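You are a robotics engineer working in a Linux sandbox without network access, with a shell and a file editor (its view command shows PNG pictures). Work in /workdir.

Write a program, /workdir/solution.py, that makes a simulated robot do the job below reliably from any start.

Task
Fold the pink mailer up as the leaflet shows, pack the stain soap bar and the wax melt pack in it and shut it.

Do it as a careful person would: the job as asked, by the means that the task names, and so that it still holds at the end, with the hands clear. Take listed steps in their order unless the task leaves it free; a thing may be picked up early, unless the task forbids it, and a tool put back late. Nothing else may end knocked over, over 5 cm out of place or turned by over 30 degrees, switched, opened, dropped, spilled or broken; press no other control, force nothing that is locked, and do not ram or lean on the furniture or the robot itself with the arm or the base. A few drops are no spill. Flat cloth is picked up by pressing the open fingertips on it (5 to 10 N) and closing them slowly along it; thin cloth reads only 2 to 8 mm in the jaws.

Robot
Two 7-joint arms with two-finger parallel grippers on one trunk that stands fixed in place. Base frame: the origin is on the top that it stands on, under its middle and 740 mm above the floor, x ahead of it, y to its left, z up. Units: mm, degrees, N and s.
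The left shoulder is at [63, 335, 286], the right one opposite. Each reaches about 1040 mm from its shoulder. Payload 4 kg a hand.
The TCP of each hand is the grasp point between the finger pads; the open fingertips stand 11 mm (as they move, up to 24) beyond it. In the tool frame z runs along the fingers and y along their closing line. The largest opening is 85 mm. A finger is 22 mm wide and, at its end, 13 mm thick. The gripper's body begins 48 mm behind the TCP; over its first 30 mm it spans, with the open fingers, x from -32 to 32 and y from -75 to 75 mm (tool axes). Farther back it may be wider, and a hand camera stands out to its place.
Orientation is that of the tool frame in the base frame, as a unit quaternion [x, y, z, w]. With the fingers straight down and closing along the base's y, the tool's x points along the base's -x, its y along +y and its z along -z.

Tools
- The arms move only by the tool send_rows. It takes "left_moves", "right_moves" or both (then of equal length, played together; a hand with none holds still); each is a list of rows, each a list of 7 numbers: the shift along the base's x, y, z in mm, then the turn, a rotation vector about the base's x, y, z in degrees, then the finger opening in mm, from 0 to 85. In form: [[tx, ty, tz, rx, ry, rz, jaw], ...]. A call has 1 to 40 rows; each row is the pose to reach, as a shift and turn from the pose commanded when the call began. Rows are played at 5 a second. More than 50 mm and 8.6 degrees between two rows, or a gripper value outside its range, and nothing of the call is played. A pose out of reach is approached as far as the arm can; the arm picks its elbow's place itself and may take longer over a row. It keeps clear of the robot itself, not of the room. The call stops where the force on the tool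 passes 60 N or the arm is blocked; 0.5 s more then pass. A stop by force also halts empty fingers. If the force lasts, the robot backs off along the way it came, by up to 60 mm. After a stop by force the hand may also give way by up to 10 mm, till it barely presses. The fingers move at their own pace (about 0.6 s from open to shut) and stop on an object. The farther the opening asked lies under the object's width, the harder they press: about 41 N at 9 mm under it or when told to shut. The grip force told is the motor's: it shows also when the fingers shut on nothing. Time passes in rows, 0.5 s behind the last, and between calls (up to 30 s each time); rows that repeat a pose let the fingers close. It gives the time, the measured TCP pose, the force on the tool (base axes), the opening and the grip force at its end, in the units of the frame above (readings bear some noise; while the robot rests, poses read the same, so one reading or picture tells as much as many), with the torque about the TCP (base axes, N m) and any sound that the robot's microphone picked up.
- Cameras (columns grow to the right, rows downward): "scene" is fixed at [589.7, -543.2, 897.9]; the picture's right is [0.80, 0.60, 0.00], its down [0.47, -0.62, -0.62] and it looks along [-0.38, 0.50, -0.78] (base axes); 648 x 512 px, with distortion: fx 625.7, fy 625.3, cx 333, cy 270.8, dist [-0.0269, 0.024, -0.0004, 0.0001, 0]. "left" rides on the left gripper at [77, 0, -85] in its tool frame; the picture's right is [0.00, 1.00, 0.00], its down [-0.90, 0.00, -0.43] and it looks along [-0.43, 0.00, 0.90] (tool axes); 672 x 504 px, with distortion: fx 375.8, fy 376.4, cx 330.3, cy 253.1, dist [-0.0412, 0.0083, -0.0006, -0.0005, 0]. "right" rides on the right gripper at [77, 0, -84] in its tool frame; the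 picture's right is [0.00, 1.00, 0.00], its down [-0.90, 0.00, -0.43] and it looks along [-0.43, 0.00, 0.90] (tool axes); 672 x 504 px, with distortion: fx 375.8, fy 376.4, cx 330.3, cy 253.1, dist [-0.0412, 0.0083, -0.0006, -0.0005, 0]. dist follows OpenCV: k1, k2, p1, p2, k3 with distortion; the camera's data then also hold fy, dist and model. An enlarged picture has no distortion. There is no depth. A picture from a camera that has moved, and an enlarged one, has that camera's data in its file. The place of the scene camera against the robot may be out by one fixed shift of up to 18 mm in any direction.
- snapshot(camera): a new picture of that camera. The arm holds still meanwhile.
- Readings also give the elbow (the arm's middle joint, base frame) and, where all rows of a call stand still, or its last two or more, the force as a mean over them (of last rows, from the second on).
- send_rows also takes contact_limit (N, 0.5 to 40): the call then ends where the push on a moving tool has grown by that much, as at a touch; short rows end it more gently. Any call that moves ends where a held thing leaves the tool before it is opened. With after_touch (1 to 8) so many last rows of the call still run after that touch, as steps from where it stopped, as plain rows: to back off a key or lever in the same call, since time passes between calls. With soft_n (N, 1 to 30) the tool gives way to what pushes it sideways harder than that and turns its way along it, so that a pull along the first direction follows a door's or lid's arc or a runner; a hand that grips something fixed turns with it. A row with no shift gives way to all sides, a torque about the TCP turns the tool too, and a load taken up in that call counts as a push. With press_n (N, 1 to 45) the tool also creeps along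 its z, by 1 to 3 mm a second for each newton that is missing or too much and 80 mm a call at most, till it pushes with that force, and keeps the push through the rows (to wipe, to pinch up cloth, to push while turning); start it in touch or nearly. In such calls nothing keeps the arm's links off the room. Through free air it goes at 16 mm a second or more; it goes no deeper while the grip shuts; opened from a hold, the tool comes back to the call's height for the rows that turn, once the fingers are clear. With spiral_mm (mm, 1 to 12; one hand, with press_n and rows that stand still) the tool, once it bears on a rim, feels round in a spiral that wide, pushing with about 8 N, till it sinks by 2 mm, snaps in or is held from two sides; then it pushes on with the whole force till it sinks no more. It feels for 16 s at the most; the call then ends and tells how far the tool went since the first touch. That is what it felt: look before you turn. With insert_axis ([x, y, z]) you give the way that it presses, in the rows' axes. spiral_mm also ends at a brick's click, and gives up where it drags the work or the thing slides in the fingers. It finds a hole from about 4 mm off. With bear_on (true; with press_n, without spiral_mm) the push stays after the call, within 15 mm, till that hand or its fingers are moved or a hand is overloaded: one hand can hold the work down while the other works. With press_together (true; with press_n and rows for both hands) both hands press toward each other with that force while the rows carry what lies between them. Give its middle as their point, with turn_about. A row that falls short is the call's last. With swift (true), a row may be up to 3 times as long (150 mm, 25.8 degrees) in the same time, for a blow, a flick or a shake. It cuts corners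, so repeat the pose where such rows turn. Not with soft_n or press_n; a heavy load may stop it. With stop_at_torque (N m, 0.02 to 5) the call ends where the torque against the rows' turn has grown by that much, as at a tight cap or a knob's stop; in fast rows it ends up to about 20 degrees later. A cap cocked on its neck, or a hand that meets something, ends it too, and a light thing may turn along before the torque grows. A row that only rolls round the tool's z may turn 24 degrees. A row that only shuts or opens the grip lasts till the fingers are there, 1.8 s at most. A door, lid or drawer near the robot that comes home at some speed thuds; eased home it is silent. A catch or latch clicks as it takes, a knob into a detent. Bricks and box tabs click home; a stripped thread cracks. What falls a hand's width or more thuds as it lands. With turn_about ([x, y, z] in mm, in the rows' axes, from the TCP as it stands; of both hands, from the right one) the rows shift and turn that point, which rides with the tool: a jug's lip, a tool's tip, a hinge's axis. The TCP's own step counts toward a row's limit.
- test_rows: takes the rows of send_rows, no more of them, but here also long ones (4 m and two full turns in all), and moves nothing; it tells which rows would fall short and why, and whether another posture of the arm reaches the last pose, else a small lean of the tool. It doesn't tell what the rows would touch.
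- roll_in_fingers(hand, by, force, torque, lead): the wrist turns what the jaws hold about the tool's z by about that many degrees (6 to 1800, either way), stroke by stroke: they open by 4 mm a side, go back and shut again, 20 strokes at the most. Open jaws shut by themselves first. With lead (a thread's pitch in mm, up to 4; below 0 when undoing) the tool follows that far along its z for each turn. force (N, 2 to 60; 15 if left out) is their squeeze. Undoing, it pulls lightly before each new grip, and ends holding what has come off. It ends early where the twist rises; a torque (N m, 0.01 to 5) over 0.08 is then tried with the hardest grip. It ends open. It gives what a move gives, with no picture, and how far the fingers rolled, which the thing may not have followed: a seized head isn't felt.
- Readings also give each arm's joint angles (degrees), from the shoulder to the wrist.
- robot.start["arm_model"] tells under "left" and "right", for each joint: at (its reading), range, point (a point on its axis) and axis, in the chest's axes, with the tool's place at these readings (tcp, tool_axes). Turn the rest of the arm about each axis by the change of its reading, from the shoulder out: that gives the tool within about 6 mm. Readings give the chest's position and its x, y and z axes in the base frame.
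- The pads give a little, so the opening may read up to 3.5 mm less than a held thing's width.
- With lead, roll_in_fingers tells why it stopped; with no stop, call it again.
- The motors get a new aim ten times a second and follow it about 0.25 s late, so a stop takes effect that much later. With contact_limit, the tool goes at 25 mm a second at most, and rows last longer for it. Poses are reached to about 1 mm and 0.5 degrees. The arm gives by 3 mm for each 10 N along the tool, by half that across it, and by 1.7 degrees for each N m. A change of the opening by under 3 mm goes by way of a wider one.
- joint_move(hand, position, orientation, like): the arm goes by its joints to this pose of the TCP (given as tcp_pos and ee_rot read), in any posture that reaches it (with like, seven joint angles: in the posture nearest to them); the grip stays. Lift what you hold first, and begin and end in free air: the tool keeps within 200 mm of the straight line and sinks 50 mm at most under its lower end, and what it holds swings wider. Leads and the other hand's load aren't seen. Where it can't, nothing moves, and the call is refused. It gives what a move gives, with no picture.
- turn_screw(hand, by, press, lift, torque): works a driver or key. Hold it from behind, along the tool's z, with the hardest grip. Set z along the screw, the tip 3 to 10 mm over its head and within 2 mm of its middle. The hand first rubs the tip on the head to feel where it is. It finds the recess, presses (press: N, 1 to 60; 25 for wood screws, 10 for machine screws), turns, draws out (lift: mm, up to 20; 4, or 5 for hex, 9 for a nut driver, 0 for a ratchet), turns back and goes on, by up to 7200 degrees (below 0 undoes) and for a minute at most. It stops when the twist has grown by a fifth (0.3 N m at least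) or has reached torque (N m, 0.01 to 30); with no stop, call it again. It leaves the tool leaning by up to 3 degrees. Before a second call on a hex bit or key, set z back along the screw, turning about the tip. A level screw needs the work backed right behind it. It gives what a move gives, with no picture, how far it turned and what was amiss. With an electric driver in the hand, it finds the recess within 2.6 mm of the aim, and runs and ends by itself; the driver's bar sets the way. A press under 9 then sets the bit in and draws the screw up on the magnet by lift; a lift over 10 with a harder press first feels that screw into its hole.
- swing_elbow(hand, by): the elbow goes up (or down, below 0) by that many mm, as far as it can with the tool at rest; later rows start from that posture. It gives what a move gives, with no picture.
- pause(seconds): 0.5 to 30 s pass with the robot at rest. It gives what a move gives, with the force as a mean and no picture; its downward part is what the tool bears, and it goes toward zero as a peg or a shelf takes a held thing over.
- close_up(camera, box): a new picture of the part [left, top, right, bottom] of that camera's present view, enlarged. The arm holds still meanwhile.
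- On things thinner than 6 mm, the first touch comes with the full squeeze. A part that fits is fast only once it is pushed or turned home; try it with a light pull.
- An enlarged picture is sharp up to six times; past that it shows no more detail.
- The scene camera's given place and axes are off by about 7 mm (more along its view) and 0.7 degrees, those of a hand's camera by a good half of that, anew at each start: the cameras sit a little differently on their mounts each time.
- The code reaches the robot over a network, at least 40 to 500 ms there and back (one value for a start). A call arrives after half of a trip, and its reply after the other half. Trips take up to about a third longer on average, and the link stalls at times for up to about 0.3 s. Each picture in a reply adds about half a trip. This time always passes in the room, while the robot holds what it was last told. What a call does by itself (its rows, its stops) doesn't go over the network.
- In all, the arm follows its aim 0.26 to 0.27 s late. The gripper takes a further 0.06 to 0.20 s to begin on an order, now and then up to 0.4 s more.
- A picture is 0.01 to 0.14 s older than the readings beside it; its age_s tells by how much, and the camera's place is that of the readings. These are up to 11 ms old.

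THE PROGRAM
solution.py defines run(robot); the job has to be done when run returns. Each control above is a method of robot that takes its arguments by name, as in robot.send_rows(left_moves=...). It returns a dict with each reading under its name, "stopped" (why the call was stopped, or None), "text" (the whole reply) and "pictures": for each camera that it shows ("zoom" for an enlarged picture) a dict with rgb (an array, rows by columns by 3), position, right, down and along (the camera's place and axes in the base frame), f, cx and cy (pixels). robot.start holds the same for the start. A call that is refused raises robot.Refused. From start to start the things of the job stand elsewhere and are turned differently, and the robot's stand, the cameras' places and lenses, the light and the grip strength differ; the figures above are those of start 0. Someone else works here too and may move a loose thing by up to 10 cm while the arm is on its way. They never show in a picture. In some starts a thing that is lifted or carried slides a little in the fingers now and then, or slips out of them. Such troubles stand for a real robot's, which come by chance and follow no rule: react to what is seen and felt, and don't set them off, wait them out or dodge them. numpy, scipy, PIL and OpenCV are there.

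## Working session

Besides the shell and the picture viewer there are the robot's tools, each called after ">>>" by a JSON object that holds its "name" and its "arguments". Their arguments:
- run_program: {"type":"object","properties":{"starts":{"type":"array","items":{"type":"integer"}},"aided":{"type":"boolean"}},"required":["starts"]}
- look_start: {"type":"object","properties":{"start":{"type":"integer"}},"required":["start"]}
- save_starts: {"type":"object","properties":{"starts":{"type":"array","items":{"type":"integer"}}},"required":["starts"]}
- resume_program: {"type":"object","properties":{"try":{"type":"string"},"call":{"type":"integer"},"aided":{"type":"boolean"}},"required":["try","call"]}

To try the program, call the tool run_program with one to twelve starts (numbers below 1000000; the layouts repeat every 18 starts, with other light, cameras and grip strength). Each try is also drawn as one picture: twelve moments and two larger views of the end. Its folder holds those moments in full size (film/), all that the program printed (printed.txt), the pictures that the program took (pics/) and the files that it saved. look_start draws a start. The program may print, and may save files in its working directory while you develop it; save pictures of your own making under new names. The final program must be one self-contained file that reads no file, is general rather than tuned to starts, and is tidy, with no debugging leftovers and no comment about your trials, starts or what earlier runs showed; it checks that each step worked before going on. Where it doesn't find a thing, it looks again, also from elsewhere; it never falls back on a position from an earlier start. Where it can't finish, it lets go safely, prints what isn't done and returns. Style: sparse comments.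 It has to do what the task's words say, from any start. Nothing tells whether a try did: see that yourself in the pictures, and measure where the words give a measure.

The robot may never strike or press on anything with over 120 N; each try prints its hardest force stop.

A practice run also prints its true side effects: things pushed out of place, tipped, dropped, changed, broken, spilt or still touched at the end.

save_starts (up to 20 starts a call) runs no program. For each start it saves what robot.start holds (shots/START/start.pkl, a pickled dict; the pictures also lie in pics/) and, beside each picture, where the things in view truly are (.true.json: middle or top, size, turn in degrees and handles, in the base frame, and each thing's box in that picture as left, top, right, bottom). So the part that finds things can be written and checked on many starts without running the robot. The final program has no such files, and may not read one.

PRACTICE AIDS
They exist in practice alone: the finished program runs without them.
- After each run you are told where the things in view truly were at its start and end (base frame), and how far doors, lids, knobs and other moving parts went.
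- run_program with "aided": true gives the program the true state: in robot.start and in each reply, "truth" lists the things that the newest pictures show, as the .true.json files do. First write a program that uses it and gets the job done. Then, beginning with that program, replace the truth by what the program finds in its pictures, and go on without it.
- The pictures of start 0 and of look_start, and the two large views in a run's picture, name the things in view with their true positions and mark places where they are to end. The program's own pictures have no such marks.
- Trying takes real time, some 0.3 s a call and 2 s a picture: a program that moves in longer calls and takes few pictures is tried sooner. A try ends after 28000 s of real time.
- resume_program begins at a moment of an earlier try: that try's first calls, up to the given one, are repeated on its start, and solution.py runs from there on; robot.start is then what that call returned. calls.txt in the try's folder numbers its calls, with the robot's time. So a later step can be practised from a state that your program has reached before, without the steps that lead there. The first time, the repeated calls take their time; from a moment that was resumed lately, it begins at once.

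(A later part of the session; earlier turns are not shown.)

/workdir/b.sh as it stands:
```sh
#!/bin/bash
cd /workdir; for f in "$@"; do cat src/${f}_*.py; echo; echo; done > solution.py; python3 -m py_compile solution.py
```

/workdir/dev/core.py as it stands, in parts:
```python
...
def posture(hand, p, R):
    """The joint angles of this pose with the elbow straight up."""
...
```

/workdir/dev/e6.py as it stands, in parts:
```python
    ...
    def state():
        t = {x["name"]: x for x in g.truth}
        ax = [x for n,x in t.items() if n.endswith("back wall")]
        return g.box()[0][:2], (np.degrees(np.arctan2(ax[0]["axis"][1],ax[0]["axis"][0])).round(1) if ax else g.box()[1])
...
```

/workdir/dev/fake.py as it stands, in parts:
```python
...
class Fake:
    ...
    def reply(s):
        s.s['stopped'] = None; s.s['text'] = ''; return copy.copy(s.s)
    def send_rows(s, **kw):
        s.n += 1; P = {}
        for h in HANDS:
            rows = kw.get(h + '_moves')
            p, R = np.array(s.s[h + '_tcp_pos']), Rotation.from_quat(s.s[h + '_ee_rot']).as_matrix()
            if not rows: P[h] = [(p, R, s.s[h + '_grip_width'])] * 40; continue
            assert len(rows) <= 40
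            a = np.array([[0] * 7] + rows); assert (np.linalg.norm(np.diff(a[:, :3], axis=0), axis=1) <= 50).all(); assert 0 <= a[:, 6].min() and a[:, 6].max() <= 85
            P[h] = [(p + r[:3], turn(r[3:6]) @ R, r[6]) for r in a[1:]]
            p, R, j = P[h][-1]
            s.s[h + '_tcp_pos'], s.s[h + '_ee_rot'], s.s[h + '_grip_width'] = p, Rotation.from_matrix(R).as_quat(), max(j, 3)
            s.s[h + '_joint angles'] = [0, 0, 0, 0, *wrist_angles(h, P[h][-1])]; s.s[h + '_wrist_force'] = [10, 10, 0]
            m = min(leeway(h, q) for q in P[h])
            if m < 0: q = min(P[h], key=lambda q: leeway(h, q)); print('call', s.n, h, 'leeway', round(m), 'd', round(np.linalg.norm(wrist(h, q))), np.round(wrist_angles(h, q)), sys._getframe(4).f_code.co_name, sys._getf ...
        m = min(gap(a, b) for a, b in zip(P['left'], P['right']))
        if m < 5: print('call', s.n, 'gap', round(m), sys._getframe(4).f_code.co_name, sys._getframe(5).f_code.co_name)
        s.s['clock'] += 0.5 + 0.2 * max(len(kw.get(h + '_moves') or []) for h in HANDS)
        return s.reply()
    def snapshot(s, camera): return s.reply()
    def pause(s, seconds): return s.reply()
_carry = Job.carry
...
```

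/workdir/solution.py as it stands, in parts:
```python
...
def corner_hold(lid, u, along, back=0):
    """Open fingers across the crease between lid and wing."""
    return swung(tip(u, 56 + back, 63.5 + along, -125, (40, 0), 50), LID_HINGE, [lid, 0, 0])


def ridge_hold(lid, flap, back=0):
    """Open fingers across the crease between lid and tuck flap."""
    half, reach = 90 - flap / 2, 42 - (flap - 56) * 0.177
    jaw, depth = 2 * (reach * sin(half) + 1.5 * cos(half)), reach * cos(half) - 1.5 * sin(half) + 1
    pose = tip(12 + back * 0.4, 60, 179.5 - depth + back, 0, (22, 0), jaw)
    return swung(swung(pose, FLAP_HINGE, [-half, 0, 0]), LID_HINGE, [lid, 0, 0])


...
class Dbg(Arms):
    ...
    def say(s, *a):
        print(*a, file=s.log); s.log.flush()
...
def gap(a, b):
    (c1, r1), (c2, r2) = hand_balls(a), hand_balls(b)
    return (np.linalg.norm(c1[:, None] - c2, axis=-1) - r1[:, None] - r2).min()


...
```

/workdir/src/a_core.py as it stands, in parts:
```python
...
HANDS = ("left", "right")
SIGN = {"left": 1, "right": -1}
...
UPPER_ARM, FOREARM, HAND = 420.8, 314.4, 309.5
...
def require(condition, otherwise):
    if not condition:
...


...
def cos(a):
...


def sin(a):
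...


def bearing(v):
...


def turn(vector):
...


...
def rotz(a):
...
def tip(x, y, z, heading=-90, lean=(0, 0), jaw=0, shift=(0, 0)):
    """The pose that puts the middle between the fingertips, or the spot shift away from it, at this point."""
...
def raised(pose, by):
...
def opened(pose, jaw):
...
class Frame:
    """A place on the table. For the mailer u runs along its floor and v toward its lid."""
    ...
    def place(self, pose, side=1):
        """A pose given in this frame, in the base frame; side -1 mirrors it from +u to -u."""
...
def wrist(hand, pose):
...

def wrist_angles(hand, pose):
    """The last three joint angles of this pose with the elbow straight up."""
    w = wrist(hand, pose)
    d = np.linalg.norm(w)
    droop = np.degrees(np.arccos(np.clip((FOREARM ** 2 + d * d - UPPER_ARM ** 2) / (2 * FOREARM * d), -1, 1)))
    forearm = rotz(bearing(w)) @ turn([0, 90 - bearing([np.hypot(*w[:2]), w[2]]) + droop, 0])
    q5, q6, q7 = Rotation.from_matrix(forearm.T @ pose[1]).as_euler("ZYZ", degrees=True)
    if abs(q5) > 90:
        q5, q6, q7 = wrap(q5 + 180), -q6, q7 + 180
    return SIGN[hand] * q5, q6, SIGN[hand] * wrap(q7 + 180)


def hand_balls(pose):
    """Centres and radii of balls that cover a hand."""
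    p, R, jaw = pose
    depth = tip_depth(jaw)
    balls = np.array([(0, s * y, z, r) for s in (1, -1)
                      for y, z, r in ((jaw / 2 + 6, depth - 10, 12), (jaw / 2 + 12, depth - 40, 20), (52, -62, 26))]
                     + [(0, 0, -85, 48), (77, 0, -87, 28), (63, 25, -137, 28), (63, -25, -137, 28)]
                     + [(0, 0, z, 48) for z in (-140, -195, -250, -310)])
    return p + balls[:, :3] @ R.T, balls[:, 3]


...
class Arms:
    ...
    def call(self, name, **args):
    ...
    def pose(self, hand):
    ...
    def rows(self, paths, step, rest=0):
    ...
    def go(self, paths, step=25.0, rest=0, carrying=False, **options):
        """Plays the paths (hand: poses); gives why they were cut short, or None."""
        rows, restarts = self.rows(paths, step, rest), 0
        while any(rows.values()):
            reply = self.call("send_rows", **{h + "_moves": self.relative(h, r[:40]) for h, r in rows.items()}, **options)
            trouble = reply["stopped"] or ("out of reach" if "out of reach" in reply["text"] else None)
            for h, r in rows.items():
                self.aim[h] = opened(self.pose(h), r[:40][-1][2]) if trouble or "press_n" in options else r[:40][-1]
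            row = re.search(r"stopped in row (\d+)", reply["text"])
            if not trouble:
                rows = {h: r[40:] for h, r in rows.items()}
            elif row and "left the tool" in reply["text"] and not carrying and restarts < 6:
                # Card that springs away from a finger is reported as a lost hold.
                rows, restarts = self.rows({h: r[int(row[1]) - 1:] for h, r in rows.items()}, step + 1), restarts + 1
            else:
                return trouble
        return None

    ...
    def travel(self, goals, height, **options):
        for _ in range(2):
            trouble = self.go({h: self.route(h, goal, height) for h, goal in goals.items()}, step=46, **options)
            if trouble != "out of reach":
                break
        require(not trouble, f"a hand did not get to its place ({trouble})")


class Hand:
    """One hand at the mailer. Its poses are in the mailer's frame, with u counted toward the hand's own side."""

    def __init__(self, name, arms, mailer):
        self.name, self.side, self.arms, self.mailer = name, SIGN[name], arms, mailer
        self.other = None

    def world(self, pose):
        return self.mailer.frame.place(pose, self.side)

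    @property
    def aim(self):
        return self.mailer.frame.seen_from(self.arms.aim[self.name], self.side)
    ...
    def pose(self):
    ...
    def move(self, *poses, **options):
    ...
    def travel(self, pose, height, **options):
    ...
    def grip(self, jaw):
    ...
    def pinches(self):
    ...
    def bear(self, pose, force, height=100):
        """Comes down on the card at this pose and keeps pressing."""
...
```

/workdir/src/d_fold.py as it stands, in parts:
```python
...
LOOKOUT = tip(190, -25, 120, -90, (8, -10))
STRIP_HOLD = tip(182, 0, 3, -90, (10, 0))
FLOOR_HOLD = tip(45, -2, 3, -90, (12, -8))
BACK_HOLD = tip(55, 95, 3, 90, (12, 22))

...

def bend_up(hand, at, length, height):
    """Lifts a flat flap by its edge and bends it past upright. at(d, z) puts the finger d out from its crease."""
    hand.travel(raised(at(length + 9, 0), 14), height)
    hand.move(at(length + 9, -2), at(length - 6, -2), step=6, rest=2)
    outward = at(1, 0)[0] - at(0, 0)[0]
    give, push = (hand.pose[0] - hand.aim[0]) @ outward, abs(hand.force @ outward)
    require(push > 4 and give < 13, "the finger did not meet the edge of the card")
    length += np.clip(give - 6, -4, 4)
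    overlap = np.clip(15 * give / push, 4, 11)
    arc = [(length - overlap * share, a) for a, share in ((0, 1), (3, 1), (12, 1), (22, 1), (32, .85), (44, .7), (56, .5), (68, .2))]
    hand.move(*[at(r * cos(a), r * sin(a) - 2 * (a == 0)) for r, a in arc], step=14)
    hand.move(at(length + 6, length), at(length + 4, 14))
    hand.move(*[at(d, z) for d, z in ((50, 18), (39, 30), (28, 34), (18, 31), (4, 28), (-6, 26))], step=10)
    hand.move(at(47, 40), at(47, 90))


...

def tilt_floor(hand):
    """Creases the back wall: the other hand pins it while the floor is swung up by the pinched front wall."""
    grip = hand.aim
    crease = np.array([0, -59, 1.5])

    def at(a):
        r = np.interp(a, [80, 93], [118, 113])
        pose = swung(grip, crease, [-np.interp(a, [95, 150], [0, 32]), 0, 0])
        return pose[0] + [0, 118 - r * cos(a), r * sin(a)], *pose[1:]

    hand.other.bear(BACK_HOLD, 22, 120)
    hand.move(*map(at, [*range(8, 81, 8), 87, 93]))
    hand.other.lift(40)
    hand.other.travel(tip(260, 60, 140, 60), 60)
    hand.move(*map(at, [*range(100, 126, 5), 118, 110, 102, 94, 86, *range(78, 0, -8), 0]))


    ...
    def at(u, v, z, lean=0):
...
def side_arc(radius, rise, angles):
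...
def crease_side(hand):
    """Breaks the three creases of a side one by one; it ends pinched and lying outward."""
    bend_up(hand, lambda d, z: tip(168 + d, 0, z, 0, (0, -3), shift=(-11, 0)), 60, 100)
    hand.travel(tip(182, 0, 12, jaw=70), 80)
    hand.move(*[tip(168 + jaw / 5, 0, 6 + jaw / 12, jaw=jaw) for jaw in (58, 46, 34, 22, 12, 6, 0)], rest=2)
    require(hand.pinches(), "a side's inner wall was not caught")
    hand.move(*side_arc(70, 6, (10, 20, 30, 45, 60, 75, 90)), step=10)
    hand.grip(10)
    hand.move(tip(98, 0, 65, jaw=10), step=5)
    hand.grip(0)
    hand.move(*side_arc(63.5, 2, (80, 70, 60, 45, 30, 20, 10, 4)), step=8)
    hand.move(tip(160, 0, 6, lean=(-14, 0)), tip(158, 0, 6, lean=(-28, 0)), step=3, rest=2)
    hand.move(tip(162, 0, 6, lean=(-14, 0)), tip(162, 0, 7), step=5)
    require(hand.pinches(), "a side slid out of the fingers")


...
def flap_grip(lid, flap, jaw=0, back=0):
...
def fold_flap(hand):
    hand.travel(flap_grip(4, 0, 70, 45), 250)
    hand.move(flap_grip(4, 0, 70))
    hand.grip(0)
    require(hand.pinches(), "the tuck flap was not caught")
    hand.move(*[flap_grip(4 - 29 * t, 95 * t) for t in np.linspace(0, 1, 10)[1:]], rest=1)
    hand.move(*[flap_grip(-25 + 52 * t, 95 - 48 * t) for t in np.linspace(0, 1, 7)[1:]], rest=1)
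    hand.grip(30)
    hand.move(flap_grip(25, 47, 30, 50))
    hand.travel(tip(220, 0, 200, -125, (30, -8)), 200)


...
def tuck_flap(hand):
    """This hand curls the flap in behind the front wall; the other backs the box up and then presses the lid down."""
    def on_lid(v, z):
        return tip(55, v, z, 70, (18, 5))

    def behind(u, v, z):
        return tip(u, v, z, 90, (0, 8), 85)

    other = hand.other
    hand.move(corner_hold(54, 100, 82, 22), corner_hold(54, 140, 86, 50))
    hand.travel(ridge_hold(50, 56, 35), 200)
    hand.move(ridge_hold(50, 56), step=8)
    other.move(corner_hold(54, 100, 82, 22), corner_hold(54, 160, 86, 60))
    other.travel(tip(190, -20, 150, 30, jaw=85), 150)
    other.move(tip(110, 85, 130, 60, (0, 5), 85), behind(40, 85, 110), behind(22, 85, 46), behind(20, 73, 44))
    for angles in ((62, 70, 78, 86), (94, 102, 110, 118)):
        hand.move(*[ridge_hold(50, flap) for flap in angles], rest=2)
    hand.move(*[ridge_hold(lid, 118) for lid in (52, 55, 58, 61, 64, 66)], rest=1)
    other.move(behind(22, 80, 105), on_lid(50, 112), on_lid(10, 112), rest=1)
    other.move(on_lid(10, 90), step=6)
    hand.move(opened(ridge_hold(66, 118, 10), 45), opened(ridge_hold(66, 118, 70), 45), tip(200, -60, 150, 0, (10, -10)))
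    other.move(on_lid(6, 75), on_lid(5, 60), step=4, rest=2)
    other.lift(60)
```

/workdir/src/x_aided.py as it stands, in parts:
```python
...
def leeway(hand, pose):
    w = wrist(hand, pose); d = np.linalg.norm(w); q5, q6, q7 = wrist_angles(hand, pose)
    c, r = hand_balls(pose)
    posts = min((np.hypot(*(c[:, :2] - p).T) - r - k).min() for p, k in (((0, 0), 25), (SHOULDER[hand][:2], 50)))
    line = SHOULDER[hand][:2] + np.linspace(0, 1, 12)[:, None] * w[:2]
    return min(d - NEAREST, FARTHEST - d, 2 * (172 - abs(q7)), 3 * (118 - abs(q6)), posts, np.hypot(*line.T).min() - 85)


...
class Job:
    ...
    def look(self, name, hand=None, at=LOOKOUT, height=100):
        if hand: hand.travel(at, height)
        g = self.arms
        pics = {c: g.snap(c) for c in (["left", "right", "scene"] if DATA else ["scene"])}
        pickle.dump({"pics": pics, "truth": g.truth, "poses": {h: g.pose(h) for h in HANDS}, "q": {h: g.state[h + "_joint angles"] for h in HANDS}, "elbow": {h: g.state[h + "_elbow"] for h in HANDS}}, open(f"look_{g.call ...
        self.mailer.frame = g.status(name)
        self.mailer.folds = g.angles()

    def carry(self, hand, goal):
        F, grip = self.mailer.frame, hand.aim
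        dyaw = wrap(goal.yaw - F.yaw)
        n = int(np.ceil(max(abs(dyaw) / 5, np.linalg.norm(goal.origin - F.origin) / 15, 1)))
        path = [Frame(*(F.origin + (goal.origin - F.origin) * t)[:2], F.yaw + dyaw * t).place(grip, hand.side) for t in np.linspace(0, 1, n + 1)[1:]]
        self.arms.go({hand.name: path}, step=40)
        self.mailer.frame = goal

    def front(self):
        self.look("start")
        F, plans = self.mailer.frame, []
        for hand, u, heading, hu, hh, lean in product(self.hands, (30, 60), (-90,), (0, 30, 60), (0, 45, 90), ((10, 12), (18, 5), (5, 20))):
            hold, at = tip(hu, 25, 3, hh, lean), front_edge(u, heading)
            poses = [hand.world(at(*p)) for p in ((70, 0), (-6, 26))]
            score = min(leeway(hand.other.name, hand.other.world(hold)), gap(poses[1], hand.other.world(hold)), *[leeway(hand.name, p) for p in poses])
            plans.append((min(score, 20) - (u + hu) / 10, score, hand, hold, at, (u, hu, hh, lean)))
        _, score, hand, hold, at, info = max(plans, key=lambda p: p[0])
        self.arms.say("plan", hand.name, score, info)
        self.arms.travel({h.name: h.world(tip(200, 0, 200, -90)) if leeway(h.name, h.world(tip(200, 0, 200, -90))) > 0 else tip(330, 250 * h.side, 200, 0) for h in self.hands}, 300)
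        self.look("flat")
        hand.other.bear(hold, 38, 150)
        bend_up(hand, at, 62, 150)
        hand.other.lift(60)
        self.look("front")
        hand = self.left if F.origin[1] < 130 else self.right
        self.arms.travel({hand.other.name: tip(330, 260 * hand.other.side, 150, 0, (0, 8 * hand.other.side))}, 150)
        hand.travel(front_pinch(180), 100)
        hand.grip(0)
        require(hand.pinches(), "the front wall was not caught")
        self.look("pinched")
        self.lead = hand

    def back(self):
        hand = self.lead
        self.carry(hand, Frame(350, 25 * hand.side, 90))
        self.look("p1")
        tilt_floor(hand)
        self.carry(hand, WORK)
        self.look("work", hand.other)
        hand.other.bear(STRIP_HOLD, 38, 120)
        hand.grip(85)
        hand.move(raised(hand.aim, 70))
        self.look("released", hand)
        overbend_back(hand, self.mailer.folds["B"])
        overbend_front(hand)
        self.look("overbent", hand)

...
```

```bash
cd /workdir && python3 - <<'E'
s=open('src/a_core.py').read()
a=s.index('def wrist_angles'); b=s.index('def hand_balls')
s=s[:a]+'''def posture(hand, pose):
    """The joint angles of this pose with the elbow straight up."""
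    def corner(a, b, c):
        return np.degrees(np.arccos(np.clip((a * a + b * b - c * c) / (2 * a * b), -1, 1)))

    w, s = wrist(hand, pose), SIGN[hand]
    d = np.linalg.norm(w)
    q2, q4 = 90 - bearing([np.hypot(*w[:2]), w[2]]) - corner(UPPER_ARM, d, FOREARM), 180 - corner(UPPER_ARM, FOREARM, d)
    M = (rotz(bearing(w)) @ turn([0, q2 + q4, 0])).T @ pose[1]
    way = 1 if M[0, 2] >= 0 else -1
    q5, q6 = bearing(way * M[:, 2]), way * np.degrees(np.arccos(np.clip(M[2, 2], -1, 1)))
    q7 = bearing(-(rotz(q5) @ turn([0, q6, 0])).T @ M[:, 0])
    return np.array([-s * bearing(w), q2, 0, q4, s * q5, q6, s * q7])


'''+s[b:]
s=s.replace('''            trouble = reply["stopped"] or ("out of reach" if "out of reach" in reply["text"] else None)
            for h, r in rows.items():
                self.aim[h] = opened(self.pose(h), r[:40][-1][2]) if trouble or "press_n" in options else r[:40][-1]
''','''            short = [float(x) for pair in re.findall(r"short by ([\\d.]+) mm and ([\\d.]+) deg", reply["text"]) for x in pair]
            trouble = reply["stopped"] or ("out of reach" if max(short, default=0) > 5 else None)
            for h, r in rows.items():
                unsure = trouble or "press_n" in options or h + " hand out of reach" in reply["text"]
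                self.aim[h] = opened(self.pose(h), r[:40][-1][2]) if unsure else r[:40][-1]
''').replace('''                rows = {h: r[40:] for h, r in rows.items()}
''','''                rows = self.rows({h: r[40:] for h, r in rows.items()}, step + 1)
''')
s=s.replace('''        require(not trouble, f"a hand did not get to its place ({trouble})")
''','''        require(not trouble, f"a hand did not get to its place ({trouble})")

    def untwist(self, hand):
        """Brings an arm whose wrist has flipped or whose elbow has swung aside back to its usual posture."""
        q = self.state[hand + "_joint angles"]
        if abs(q[4]) > 100 or abs(q[2]) > 75:
            home = tip(340, 350 * SIGN[hand], 340, 0, jaw=self.aim[hand][2])
            self.go({hand: [raised(self.aim[hand], max(0, 300 - self.aim[hand][0][2]))]}, step=46)
            try:
                self.call("joint_move", hand=hand, position=home[0].tolist(), like=posture(hand, home).tolist(),
                          orientation=Rotation.from_matrix(home[1]).as_quat().tolist())
            except self.robot.Refused:
                return
            self.aim[hand] = opened(self.pose(hand), home[2])
''')
open('src/a_core.py','w').write(s)
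s=open('src/d_fold.py').read()
s=s.replace("STRIP_HOLD = tip(182, 0, 3, -90, (10, 0))","STRIP_HOLD = tip(182, 0, 3, -90, (8, -6))").replace("tip(55, 95, 3, 90, (12, 22))","tip(55, 95, 3, 65, (12, 22))")
s=s.replace("hand.other.travel(tip(260, 60, 140, 60), 60)","hand.other.travel(tip(270, 70, 150, 0, (10, -5)), 60)")
s=s.replace('''    other.travel(tip(190, -20, 150, 30, jaw=85), 150)
    other.move(tip(110, 85, 130, 60, (0, 5), 85), behind(40, 85, 110),''','''    other.travel(tip(200, 0, 170, 110, jaw=85), 170)
    other.move(tip(110, 85, 130, 100, (0, 5), 85), behind(40, 85, 110),''').replace("tip(55, v, z, 70, (18, 5))","tip(55, v, z, 100, (18, 0))")
s=s.replace('''    hand.move(flap_grip(25, 47, 30, 50))
''','''    hand.move(flap_grip(22, 44, 30, 45))
''')
open('src/d_fold.py','w').write(s)
s=open('src/x_aided.py').read()
s=s.replace("q5, q6, q7 = wrist_angles(hand, pose)","q5, q6, q7 = posture(hand, pose)[4:]").replace("3 * (118 - abs(q6))","3 * (116 - abs(q6))")
s=s.replace("        if hand: hand.travel(at, height)\n","        if hand: hand.travel(at, height); self.untwist(hand) and hand.travel(at, height)\n")
s=s.replace("    def carry(self",'''    def untwist(self, hand):
        n = self.arms.calls; q = self.arms.state[hand.name + "_joint angles"]; self.arms.untwist(hand.name)
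        if self.arms.calls > n: self.arms.say("UNTWIST", hand.name, q, self.arms.state[hand.name + "_joint angles"]); return True

    def carry(self''').replace("Frame(350, 25 * hand.side, 90)","Frame(360, 48 * hand.side, 90)")
s=s.replace('''        self.look("flat")''','''        for h in self.hands: self.untwist(h)
        self.look("flat")''')
open('src/x_aided.py','w').write(s)
s=open('dev/fake.py').read()
s=s.replace("[0, 0, 0, 0, *wrist_angles(h, P[h][-1])]","posture(h, P[h][-1])").replace("np.round(wrist_angles(h, q))","np.round(posture(h, q)[4:])").replace("s.reply()\n    def pause","s.reply()\n    def joint_move(s, **k): return s.reply()\n    def pause")
open('dev/fake.py','w').write(s)
E
./b.sh a d w x; for s in 10 0; do echo "== $s"; python3 dev/fake.py $s 2>&1 | tail -20 | cut -c1-200; done; python3 - <<'E'
exec(open('/workdir/solution.py').read())
for h in HANDS: print(posture(h,Frame(295,0,90).place(tip(168,90,16,0,(35,-24)),SIGN[h])).round())
print(posture('left',(np.array([542.5,-28.9,297.3]),Rotation.from_quat([0,1,0,0]).as_matrix())).round())
E
```

```text
== 10
call 16 right leeway -4 d 271 [ -53.  -22. -174.] go travel
call 17 right leeway -15 d 270 [ -48.  -23. -180.] go move
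call 18 right leeway -12 d 270 [-46. -24. 178.] go move
call 20 right leeway -12 d 266 [ -50.  -23. -178.] go move
call 21 right leeway -8 d 250 [  7.   7. 176.] go travel
call 209 left leeway -15 d 303 [ -51.   18. -179.] go move
call 210 left leeway -12 d 303 [-48.  20. 178.] go move
calls 211 clock 456
== 0
call 16 right leeway -4 d 271 [ -53.  -22. -174.] go travel
call 17 right leeway -15 d 270 [ -48.  -23. -180.] go move
call 18 right leeway -12 d 270 [-46. -24. 178.] go move
call 20 right leeway -12 d 266 [ -50.  -23. -178.] go move
call 21 right leeway -8 d 250 [  7.   7. 176.] go travel
call 209 left leeway -15 d 303 [ -51.   18. -179.] go move
call 210 left leeway -12 d 303 [-48.  20. 178.] go move
calls 211 clock 456
[ -5.  47.   0. 140. -57.  39. -26.]
[ -5.  47.   0. 140. -57.  39. -26.]
[ 37.  43.   0.  45.   0.  92. 143.]
```

```bash
cd /workdir && python3 - <<'E'
exec(open('/workdir/solution.py').read())
F=Frame(295,0,90); r=F.place(ridge_hold(66,118),-1)
print(gap(r,F.place(tip(55,10,90,70,(18,5)))), gap(F.place(ridge_hold(50,56),-1),F.place(tip(20,73,44,90,(0,8),85))), gap(F.place(ridge_hold(50,56),-1),F.place(corner_hold(54,86,80))))
for hd in (90,105,120):
  for lean in ((18,0),(10,0),(10,8),(4,8)):
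    p=F.place(tip(58,12,90,hd,lean)); print(hd,lean,round(gap(r,p)),posture('left',p)[4:].round())
E
```

```text
50.68142891396289 9.941183590045341 70.72424405244072
90 (18, 0) 39 [ -42.   22. -180.]
90 (10, 0) 27 [-16.  27. 150.]
90 (10, 8) 35 [ -0.  17. 129.]
90 (4, 8) 28 [ 10.  25. 116.]
105 (18, 0) 35 [-42.  22. 165.]
105 (10, 0) 22 [-16.  27. 135.]
105 (10, 8) 29 [ -0.  17. 114.]
105 (4, 8) 21 [ 10.  25. 101.]
120 (18, 0) 36 [-42.  22. 150.]
120 (10, 0) 23 [-16.  27. 120.]
120 (10, 8) 27 [-0. 17. 99.]
120 (4, 8) 18 [10. 25. 86.]
```

```bash
cd /workdir && sed -i 's/tip(55, v, z, 100, (18, 0))/tip(58, v, z, 90, (10, 5))/; s/tip(55, 95, 3, 65, (12, 22))/tip(55, 95, 3, 100, (12, 22))/; s/tip(270, 70, 150, 0, (10, -5))/tip(270, 70, 150, -120, (5, -8))/' src/d_fold.py && ./b.sh a d w x; for s in 10 9 4 0; do echo "== $s"; python3 dev/fake.py $s 2>&1 | tail -20 | cut -c1-200; done
```

```text
== 10
call 16 right leeway -12 d 279 [-79. -18. 178.] go travel
calls 211 clock 456
== 9
call 1 left leeway -7 d 526 [  0.  79. 176.] go travel
call 16 right leeway -12 d 279 [-79. -18. 178.] go travel
call 153 right leeway 0 d 245 [25. 35. -7.] go travel
call 157 right leeway 0 d 245 [23. 36. -5.] go travel
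calls 211 clock 461
== 4
call 16 right leeway -12 d 279 [-79. -18. 178.] go travel
calls 211 clock 450
== 0
call 16 right leeway -12 d 279 [-79. -18. 178.] go travel
calls 211 clock 455
```

>>> {"name": "run_program", "arguments": {"starts": [10,9,0], "aided": true}}

```text
start 10: the program ran to its end; ended at 50 s after 26 calls; force stops 0; side effects: gift box front is still touched; picture: runs/063_start10/film.png
truly, at the start (base frame, mm): pink mailer middle [214.0, 93.0, 2.0], turned 112.0 degrees; stain soap bar middle [166.0, 394.0, 10.0], turned -157.0 degrees; pink mailer inside top [210.0, 92.0, 3.0], turned 112.0 degrees; wax melt pack middle [89.0, -202.0, 10.0], turned -3.0 degrees; pink mailer left front ear middle [343.0, 15.0, 2.0], turned to -0.0 degrees (shut 90.0, open 0.0); pink mailer front wall middle [298.0, 128.0, 2.0], turned to 0.0 degrees (shut 90.0, open 0.0); pink mailer left outer wall middle [264.0, -27.0, 2.0], turned to -0.0 degrees (shut 90.0, open 0.0); pink mailer left wall top middle [277.0, -59.0, 2.0], turned to 0.0 degrees (shut 90.0, open 0.0); pink mailer left inner wall middle [290.0, -91.0, 2.0], turned to 0.0 degrees (shut 90.0, open 0.0); pink mailer left back ear middle [178.0, -53.0, 2.0], turned to 0.0 degrees (shut 90.0, open 0.0); pink mailer right front ear middle [250.0, 239.0, 2.0], turned to -0.0 degrees (shut 90.0, open 0.0); pink mailer back wall middle [130.0, 59.0, 2.0], turned to -0.0 degrees (shut 90.0, open 0.0); pink mailer right outer wall middle [165.0, 213.0, 2.0], turned to -0.0 degrees (shut 90.0, open 0.0); pink mailer right wall top middle [151.0, 246.0, 2.0], turned to 0.0 degrees (shut 90.0, open 0.0); pink mailer left lid wing middle [90.0, -77.0, 2.0], turned to 0.0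 degrees (shut 90.0, open 0.0)
truly, at the end (base frame, mm): pink mailer middle [203.0, 88.0, 2.0], turned 113.0 degrees; stain soap bar middle [166.0, 394.0, 10.0], turned -157.0 degrees; pink mailer inside top [200.0, 87.0, 3.0], turned 113.0 degrees; wax melt pack middle [89.0, -202.0, 10.0], turned -3.0 degrees; pink mailer front wall middle [276.0, 119.0, 26.0], turned to 50.8 degrees (shut 90.0, open 0.0); pink mailer right front ear middle [228.0, 230.0, 25.0], turned to 0.0 degrees (shut 90.0, open 0.0); pink mailer right outer wall middle [153.0, 208.0, 2.0], turned to 0.3 degrees (shut 90.0, open 0.0); pink mailer left front ear middle [322.0, 7.0, 25.0], turned to 0.0 degrees (shut 90.0, open 0.0); pink mailer right wall top middle [139.0, 240.0, 2.0], turned to -0.0 degrees (shut 90.0, open 0.0); pink mailer back wall middle [120.0, 53.0, 2.0], turned to -0.0 degrees (shut 90.0, open 0.0); pink mailer left outer wall middle [254.0, -31.0, 2.0], turned to 0.0 degrees (shut 90.0, open 0.0); pink mailer right inner wall middle [126.0, 272.0, 2.0], turned to -0.0 degrees (shut 90.0, open 0.0); pink mailer right back ear middle [74.0, 166.0, 2.0], turned to 0.0 degrees (shut 90.0, open 0.0); pink mailer left wall top middle [267.0, -64.0, 2.0], turned to 0.0 degrees (shut 90.0, open 0.0); pink mailer left back ear middle [168.0, -58.0, 2.0], turned to 0.0 degrees (shut 90.0, open 0.0); pink mailer left inner wall middle [281.0, -95.0, 2.0], turned to 0.0 degrees (shut 90.0, open 0.0)
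truly, parts that move: pink mailer left front ear turns from 90 (shut) to 0 (open) degrees: -0 at the start, -0 to -0 on the way, 0 at the end; pink mailer front wall turns from 90 (shut) to 0 (open) degrees: 0 at the start, 0 to 96.8 on the way, 50.8 at the end; pink mailer left outer wall turns from 90 (shut) to 0 (open) degrees: -0 at the start, -0 to -0 on the way, 0 at the end; pink mailer left wall top turns from 90 (shut) to 0 (open) degrees: 0 at the start, 0 to 0 on the way, 0 at the end; pink mailer left inner wall turns from 90 (shut) to 0 (open) degrees: 0 at the start, 0 to 0 on the way, 0 at the end; pink mailer left back ear turns from 90 (shut) to 0 (open) degrees: 0 at the start, 0 to 0 on the way, 0 at the end; pink mailer right front ear turns from 90 (shut) to 0 (open) degrees: -0 at the start, -0 to -0 on the way, 0 at the end; pink mailer back wall turns from 90 (shut) to 0 (open) degrees: -0 at the start, -0 to -0 on the way, -0 at the end
FAILED front the front wall was not caught

start 9: the program ran to its end; ended at 53 s after 28 calls; force stops 0; side effects: gift box front is still touched; picture: runs/063_start9/film.png
truly, at the start (base frame, mm): pink mailer middle [229.0, 4.0, 2.0], turned 75.0 degrees; stain soap bar middle [178.0, 354.0, 10.0], turned -17.0 degrees; wax melt pack middle [69.0, -220.0, 10.0], turned -32.0 degrees; pink mailer left front ear middle [283.0, -136.0, 2.0], turned to -0.0 degrees (shut 90.0, open 0.0); pink mailer front wall middle [316.0, -20.0, 2.0], turned to 0.0 degrees (shut 90.0, open 0.0); pink mailer right inner wall middle [281.0, 196.0, 2.0], turned to 0.0 degrees (shut 90.0, open 0.0); pink mailer right wall top middle [272.0, 163.0, 2.0], turned to 0.0 degrees (shut 90.0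, open 0.0); pink mailer right front ear middle [346.0, 97.0, 2.0], turned to -0.0 degrees (shut 90.0, open 0.0); pink mailer left outer wall middle [195.0, -122.0, 2.0], turned to -0.0 degrees (shut 90.0, open 0.0); pink mailer left wall top middle [186.0, -155.0, 2.0], turned to 0.0 degrees (shut 90.0, open 0.0); pink mailer left inner wall middle [177.0, -188.0, 2.0], turned to 0.0 degrees (shut 90.0, open 0.0); pink mailer right outer wall middle [263.0, 129.0, 2.0], turned to -0.0 degrees (shut 90.0, open 0.0)
truly, at the end (base frame, mm): pink mailer middle [217.0, 7.0, 2.0], turned 76.0 degrees; stain soap bar middle [178.0, 354.0, 10.0], turned -17.0 degrees; pink mailer inside top [213.0, 8.0, 3.0], turned 76.0 degrees; wax melt pack middle [69.0, -220.0, 10.0], turned -32.0 degrees; pink mailer front wall middle [294.0, -13.0, 25.0], turned to 49.6 degrees (shut 90.0, open 0.0); pink mailer right front ear middle [323.0, 105.0, 24.0], turned to -0.0 degrees (shut 90.0, open 0.0); pink mailer right outer wall middle [249.0, 133.0, 2.0], turned to 0.1 degrees (shut 90.0, open 0.0); pink mailer left front ear middle [263.0, -130.0, 24.0], turned to 0.0 degrees (shut 90.0, open 0.0); pink mailer right wall top middle [258.0, 167.0, 2.0], turned to -0.0 degrees (shut 90.0, open 0.0); pink mailer back wall middle [129.0, 29.0, 2.0], turned to -0.0 degrees (shut 90.0, open 0.0); pink mailer left outer wall middle [185.0, -119.0, 2.0], turned to 0.0 degrees (shut 90.0, open 0.0); pink mailer right inner wall middle [266.0, 200.0, 2.0], turned to 0.0 degrees (shut 90.0, open 0.0); pink mailer right back ear middle [160.0, 146.0, 2.0], turned to 0.0 degrees (shut 90.0, open 0.0); pink mailer left wall top middle [176.0, -153.0, 2.0], turned to 0.0 degrees (shut 90.0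, open 0.0); pink mailer left back ear middle [100.0, -88.0, 2.0], turned to 0.0 degrees (shut 90.0, open 0.0); pink mailer left inner wall middle [167.0, -186.0, 2.0], turned to 0.0 degrees (shut 90.0, open 0.0)
truly, parts that move: pink mailer left front ear turns from 90 (shut) to 0 (open) degrees: -0 at the start, -0 to -0 on the way, 0 at the end; pink mailer front wall turns from 90 (shut) to 0 (open) degrees: 0 at the start, 0 to 93.6 on the way, 49.6 at the end; pink mailer right inner wall turns from 90 (shut) to 0 (open) degrees: 0 at the start, 0 to 0 on the way, 0 at the end; pink mailer right wall top turns from 90 (shut) to 0 (open) degrees: 0 at the start, 0 to 0 on the way, -0 at the end; pink mailer right front ear turns from 90 (shut) to 0 (open) degrees: -0 at the start, -0 to -0 on the way, -0 at the end; pink mailer left outer wall turns from 90 (shut) to 0 (open) degrees: -0 at the start, -0 to -0 on the way, 0 at the end; pink mailer left wall top turns from 90 (shut) to 0 (open) degrees: 0 at the start, 0 to 0 on the way, 0 at the end; pink mailer left inner wall turns from 90 (shut) to 0 (open) degrees: 0 at the start, 0 to 0 on the way, 0 at the end
FAILED front the front wall was not caught

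start 0: the program ran to its end; ended at 42 s after 26 calls; force stops 0; side effects: none; picture: runs/063_start0/film.png
truly, at the start (base frame, mm): pink mailer middle [222.0, -108.0, 2.0], turned 119.0 degrees; stain soap bar middle [91.0, 199.0, 10.0], turned 8.0 degrees; pink mailer inside top [218.0, -110.0, 3.0], turned 119.0 degrees; wax melt pack middle [199.0, -401.0, 10.0], turned 131.0 degrees; pink mailer left front ear middle [358.0, -171.0, 2.0], turned to -0.0 degrees (shut 90.0, open 0.0); pink mailer front wall middle [301.0, -65.0, 2.0], turned to 0.0 degrees (shut 90.0, open 0.0); pink mailer left inner wall middle [318.0, -283.0, 2.0], turned to 0.0 degrees (shut 90.0, open 0.0); pink mailer right front ear middle [241.0, 41.0, 2.0], turned to -0.0 degrees (shut 90.0, open 0.0); pink mailer left outer wall middle [284.0, -222.0, 2.0], turned to -0.0 degrees (shut 90.0, open 0.0); pink mailer left wall top middle [301.0, -253.0, 2.0], turned to 0.0 degrees (shut 90.0, open 0.0)
truly, at the end (base frame, mm): pink mailer middle [218.0, -109.0, 2.0], turned 119.0 degrees; stain soap bar middle [91.0, 199.0, 10.0], turned 8.0 degrees; pink mailer inside top [214.0, -111.0, 3.0], turned 119.0 degrees; wax melt pack middle [199.0, -401.0, 10.0], turned 131.0 degrees; pink mailer front wall middle [296.0, -66.0, 9.0], turned to 13.9 degrees (shut 90.0, open 0.0); pink mailer right front ear middle [237.0, 40.0, 9.0], turned to 0.0 degrees (shut 90.0, open 0.0); pink mailer right outer wall middle [155.0, 6.0, 2.0], turned to 0.2 degrees (shut 90.0, open 0.0); pink mailer left front ear middle [353.0, -173.0, 9.0], turned to 0.0 degrees (shut 90.0, open 0.0); pink mailer right wall top middle [139.0, 36.0, 2.0], turned to -0.1 degrees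 (shut 90.0, open 0.0); pink mailer left inner wall middle [313.0, -284.0, 2.0], turned to -0.0 degrees (shut 90.0, open 0.0); pink mailer left wall top middle [296.0, -253.0, 2.0], turned to -0.0 degrees (shut 90.0, open 0.0); pink mailer back wall middle [138.0, -152.0, 2.0], turned to 0.0 degrees (shut 90.0, open 0.0); pink mailer left outer wall middle [280.0, -223.0, 2.0], turned to 0.1 degrees (shut 90.0, open 0.0); pink mailer right inner wall middle [122.0, 66.0, 2.0], turned to -0.0 degrees (shut 90.0, open 0.0); pink mailer right back ear middle [81.0, -45.0, 2.0], turned to 0.0 degrees (shut 90.0, open 0.0); pink mailer left back ear middle [197.0, -258.0, 2.0], turned to 0.1 degrees (shut 90.0, open 0.0)
truly, parts that move: pink mailer left front ear turns from 90 (shut) to 0 (open) degrees: -0 at the start, -0 to -0 on the way, 0 at the end; pink mailer front wall turns from 90 (shut) to 0 (open) degrees: 0 at the start, 0 to 13.9 on the way, 13.9 at the end; pink mailer left inner wall turns from 90 (shut) to 0 (open) degrees: 0 at the start, 0 to 0 on the way, -0 at the end; pink mailer right front ear turns from 90 (shut) to 0 (open) degrees: -0 at the start, -0 to -0 on the way, 0 at the end; pink mailer left outer wall turns from 90 (shut) to 0 (open) degrees: -0 at the start, -0 to 0.3 on the way, 0.1 at the end; pink mailer left wall top turns from 90 (shut) to 0 (open) degrees: 0 at the start, 0 to 0 on the way, -0 at the end; pink mailer right inner wall turns from 90 (shut) to 0 (open) degrees: 0 at the start, 0 to 0 on the way, -0 at the end; pink mailer right wall top turns from 90 (shut) to 0 (open) degrees: 0 at the start, -0.1 to 0 on the way, -0.1 at the end
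FAILED front the front wall was not caught
```

```bash
cd /workdir && cat > lg.sh <<'E'
#!/bin/bash
# lg.sh RUNGLOB [from-pattern] [n]
cd /workdir; D=$(ls -d runs/$1* | tail -1); echo $D
sed -n "/${2:-.}/,\$p" $D/log.txt | head -${3:-60} | sed -e "${Q:-s/ q\[[^]]*\]//}" -e 's/\.[0-9]\([],]\)/\1/g' -e 's/-0\([],]\)/0\1/g' -e 's/ e\[0,0,0\]//' -e 's/ F\[0,0,0\]//' -e 's/ tip/ /' | cut -c1-${W:-150}
E
chmod +x lg.sh; ./lg.sh 063_start10 . 24; ./lg.sh 063_start0 '#11' 9; ./lg.sh 063_start9 '#11' 8
```

```text
runs/063_start10
###### front 0
  == start #3  [214, 93] 112.2 tilt 0
plan left 28.15227896613881 (30, 0, 45, (10, 12))
#4 t7 l [101,-166,201] e[0,0,1] w0.0 
#4 t7 r [-200,1,201] e[0,0,1] w0.0 
  == flat #7  [214, 93] 112.2 tilt 0
#8 t16 r [0,26,15] e[0,1,0] w0.0 
#9 t18 r [0,25,5] e[0,0,11] F[-6,3,27] w0.0 
#10 t19 r [0,25,5] e[0,0,11] F[-8,5,34] w0.0 
#11 t21 l [31,-141,14] e[1,0,0] w0.0 
#12 t24 l [29,-133,0] e[0,-6,2] F[2,-10,5] w0.0 
#13 t26 l [29,-96,58] e[0,-3,1] F[0,-5,4] w0.0 F=65
#14 t28 l [30,-137,14] w0.0 F=30
#15 t31 l [29,-67,28] e[0,-3,2] F[1,-6,2] w0.0 F=97
#16 t32 l [30,-116,90] w0.0 F=47
#17 t34 r [-10,36,48] e[0,0,-15] w0.0 
  == front #20 F=47 [213, 93] 112.2 tilt 0
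#21 t43 r [-371,25,150] w0.0 
#22 t47 l [30,-80,36] w79.9 
#23 t49 l [30,-90,29] e[0,1,3] F[0,1,5] w18.8 F=51
FAILED the front wall was not caught
  == failed #26 F=51 [203, 88] 113.0 tilt 0
runs/063_start0
#11 t21 r [-30,-141,14] w0.6 
#12 t23 r [-30,-133,0] e[0,-6,2] F[0,-8,1] w0.6 
#13 t25 r [-29,-95,55] w0.6 F=13
#14 t26 r [-28,-138,14] w0.6 
#15 t29 r [-27,-69,25] w0.6 
#16 t31 r [-27,-121,91] w0.6 
#17 t33 l [16,26,46] e[0,1,-15] w0.0 
  == front #20 F=14 [217, -108] 118.8 tilt 0
#21 t36 r [-187,-26,150] w0.6 
runs/063_start9
#11 t22 r [-1,26,5] e[-1,1,11] F[-5,0,32] w0.0 
#12 t23 r [-1,26,5] e[-1,1,11] F[-8,1,37] w0.0 
#13 t27 l [30,-139,15] e[0,2,0] w0.0 
#14 t29 l [30,-133,0] e[0,-6,2] F[0,-8,1] w0.0 
#15 t31 l [30,-93,56] w0.0 F=24
#16 t33 l [30,-138,14] e[1,0,0] w0.0 
#17 t36 l [29,-70,29] e[0,-4,3] F[1,-6,2] w0.0 F=94
#18 t38 l [29,-116,91] e[0,2,0] w0.0 F=45
```

```bash
cd /workdir && python3 - <<'E'
s=open('src/d_fold.py').read()
a=s.index('def bend_up'); b=s.index('def tilt_floor')
s=s[:a]+'''def bend_up(hand, at, length, past, height):
    """Lifts a flat flap by its edge and bends it past upright. at(d, z) puts the finger's face d out from its crease."""
    hand.travel(raised(at(length + 9, 0), 14), height)
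    hand.move(at(length + 9, -3), at(length - 7, -3), step=6, rest=2)
    outward = at(1, 0)[0] - at(0, 0)[0]
    give, push = (hand.pose[0] - hand.aim[0]) @ outward, abs(hand.force @ outward)
    require(push > 4 and give < 14, "the finger did not meet the edge of the card")
    length += np.clip(give - 7, -4, 4)
    overlap = np.clip(16 * give / push, 5, 13)
    arc = [(length - overlap * share, a) for a, share in ((3, 1), (12, 1), (22, 1), (32, 0.95), (44, 0.8), (56, 0.55))]
    hand.move(at(length - overlap, -5), *[at(r * cos(a), r * sin(a)) for r, a in arc], step=14)
    hand.move(at(length - 10, length), at(length + 6, length), at(length + 6, 2))
    stroke = ((length - 8, 2), (length - 14, 10), (38, 24), (28, 34), (18, 31), (4, 28), (-past, 26))
    hand.move(*[at(d, z) for d, z in stroke], step=10, rest=1)
    hand.move(at(47, 40), at(47, 90))


def pinch_wall(hand, at, height):
    """Shuts the fingers on a half raised wall so that it comes upright. at(d, z, jaw) puts them d out from its crease."""
    hand.travel(at(14, 12, 70), height)
    hand.move(*[at(jaw / 5, 6 + jaw / 12, jaw) for jaw in (58, 46, 34, 22, 12, 6, 0)], rest=2)
    require(hand.pinches(), "a raised wall was not caught")


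def front_edge(u, heading):
    return lambda d, z: tip(u, -59 - d, z, heading, shift=(0, 11))


def front_pinch(heading):
    return lambda d, z, jaw: tip(30, -59 - d, z + 4, heading, jaw=jaw)


'''+s[b:]
a=s.index("    bend_up(hand, lambda d, z: tip(168"); b=s.index("    hand.move(*side_arc(70, 6")
s=s[:a]+'''    bend_up(hand, lambda d, z: tip(168 + d, 0, z, 0, (0, -3), shift=(-11, 0)), 60, 6, 100)
    pinch_wall(hand, lambda d, z, jaw: tip(168 + d, 0, z, jaw=jaw), 80)
'''+s[b:]
open('src/d_fold.py','w').write(s)
s=open('src/x_aided.py').read()
s=s.replace("bend_up(hand, at, 62, 150)","bend_up(hand, at, 62, 16, 150)").replace("((70, 0), (-6, 26))","((70, 0), (-16, 26))").replace("((10, 12), (18, 5), (5, 20))","((10, 14), (18, 12), (5, 20))").replace("hand.other.bear(hold, 38, 150)","hand.other.bear(hold, 43, 150)")
s=s.replace('''        hand.travel(front_pinch(180), 100)
        hand.grip(0)
        require(hand.pinches(), "the front wall was not caught")
''','''        pinch_wall(hand, front_pinch(180), 100)
''')
open('src/x_aided.py','w').write(s)
E
./b.sh a d w x; for s in 10 9 0; do echo "== $s"; python3 dev/fake.py $s 2>&1 | tail -20 | cut -c1-200; grep plan /tmp/fake/log.txt; done
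```

```text
== 10
call 16 right leeway -12 d 279 [-79. -18. 178.] go travel
calls 211 clock 459
plan left 22.01063975179015 (30, 0, 45, (10, 14))
== 9
call 1 left leeway -7 d 526 [  0.  79. 176.] go travel
call 16 right leeway -12 d 279 [-79. -18. 178.] go travel
call 153 right leeway 0 d 245 [25. 35. -7.] go travel
call 157 right leeway 0 d 245 [23. 36. -5.] go travel
calls 211 clock 463
plan left 22.010639751790166 (30, 0, 45, (10, 14))
== 0
call 11 left leeway -6 d 447 [29. 37. 85.] go move
call 13 left leeway -6 d 453 [27. 41. 89.] go travel
call 16 right leeway -12 d 279 [-79. -18. 178.] go travel
calls 211 clock 458
plan right 6.890532922292181 (30, 0, 45, (10, 14))
```

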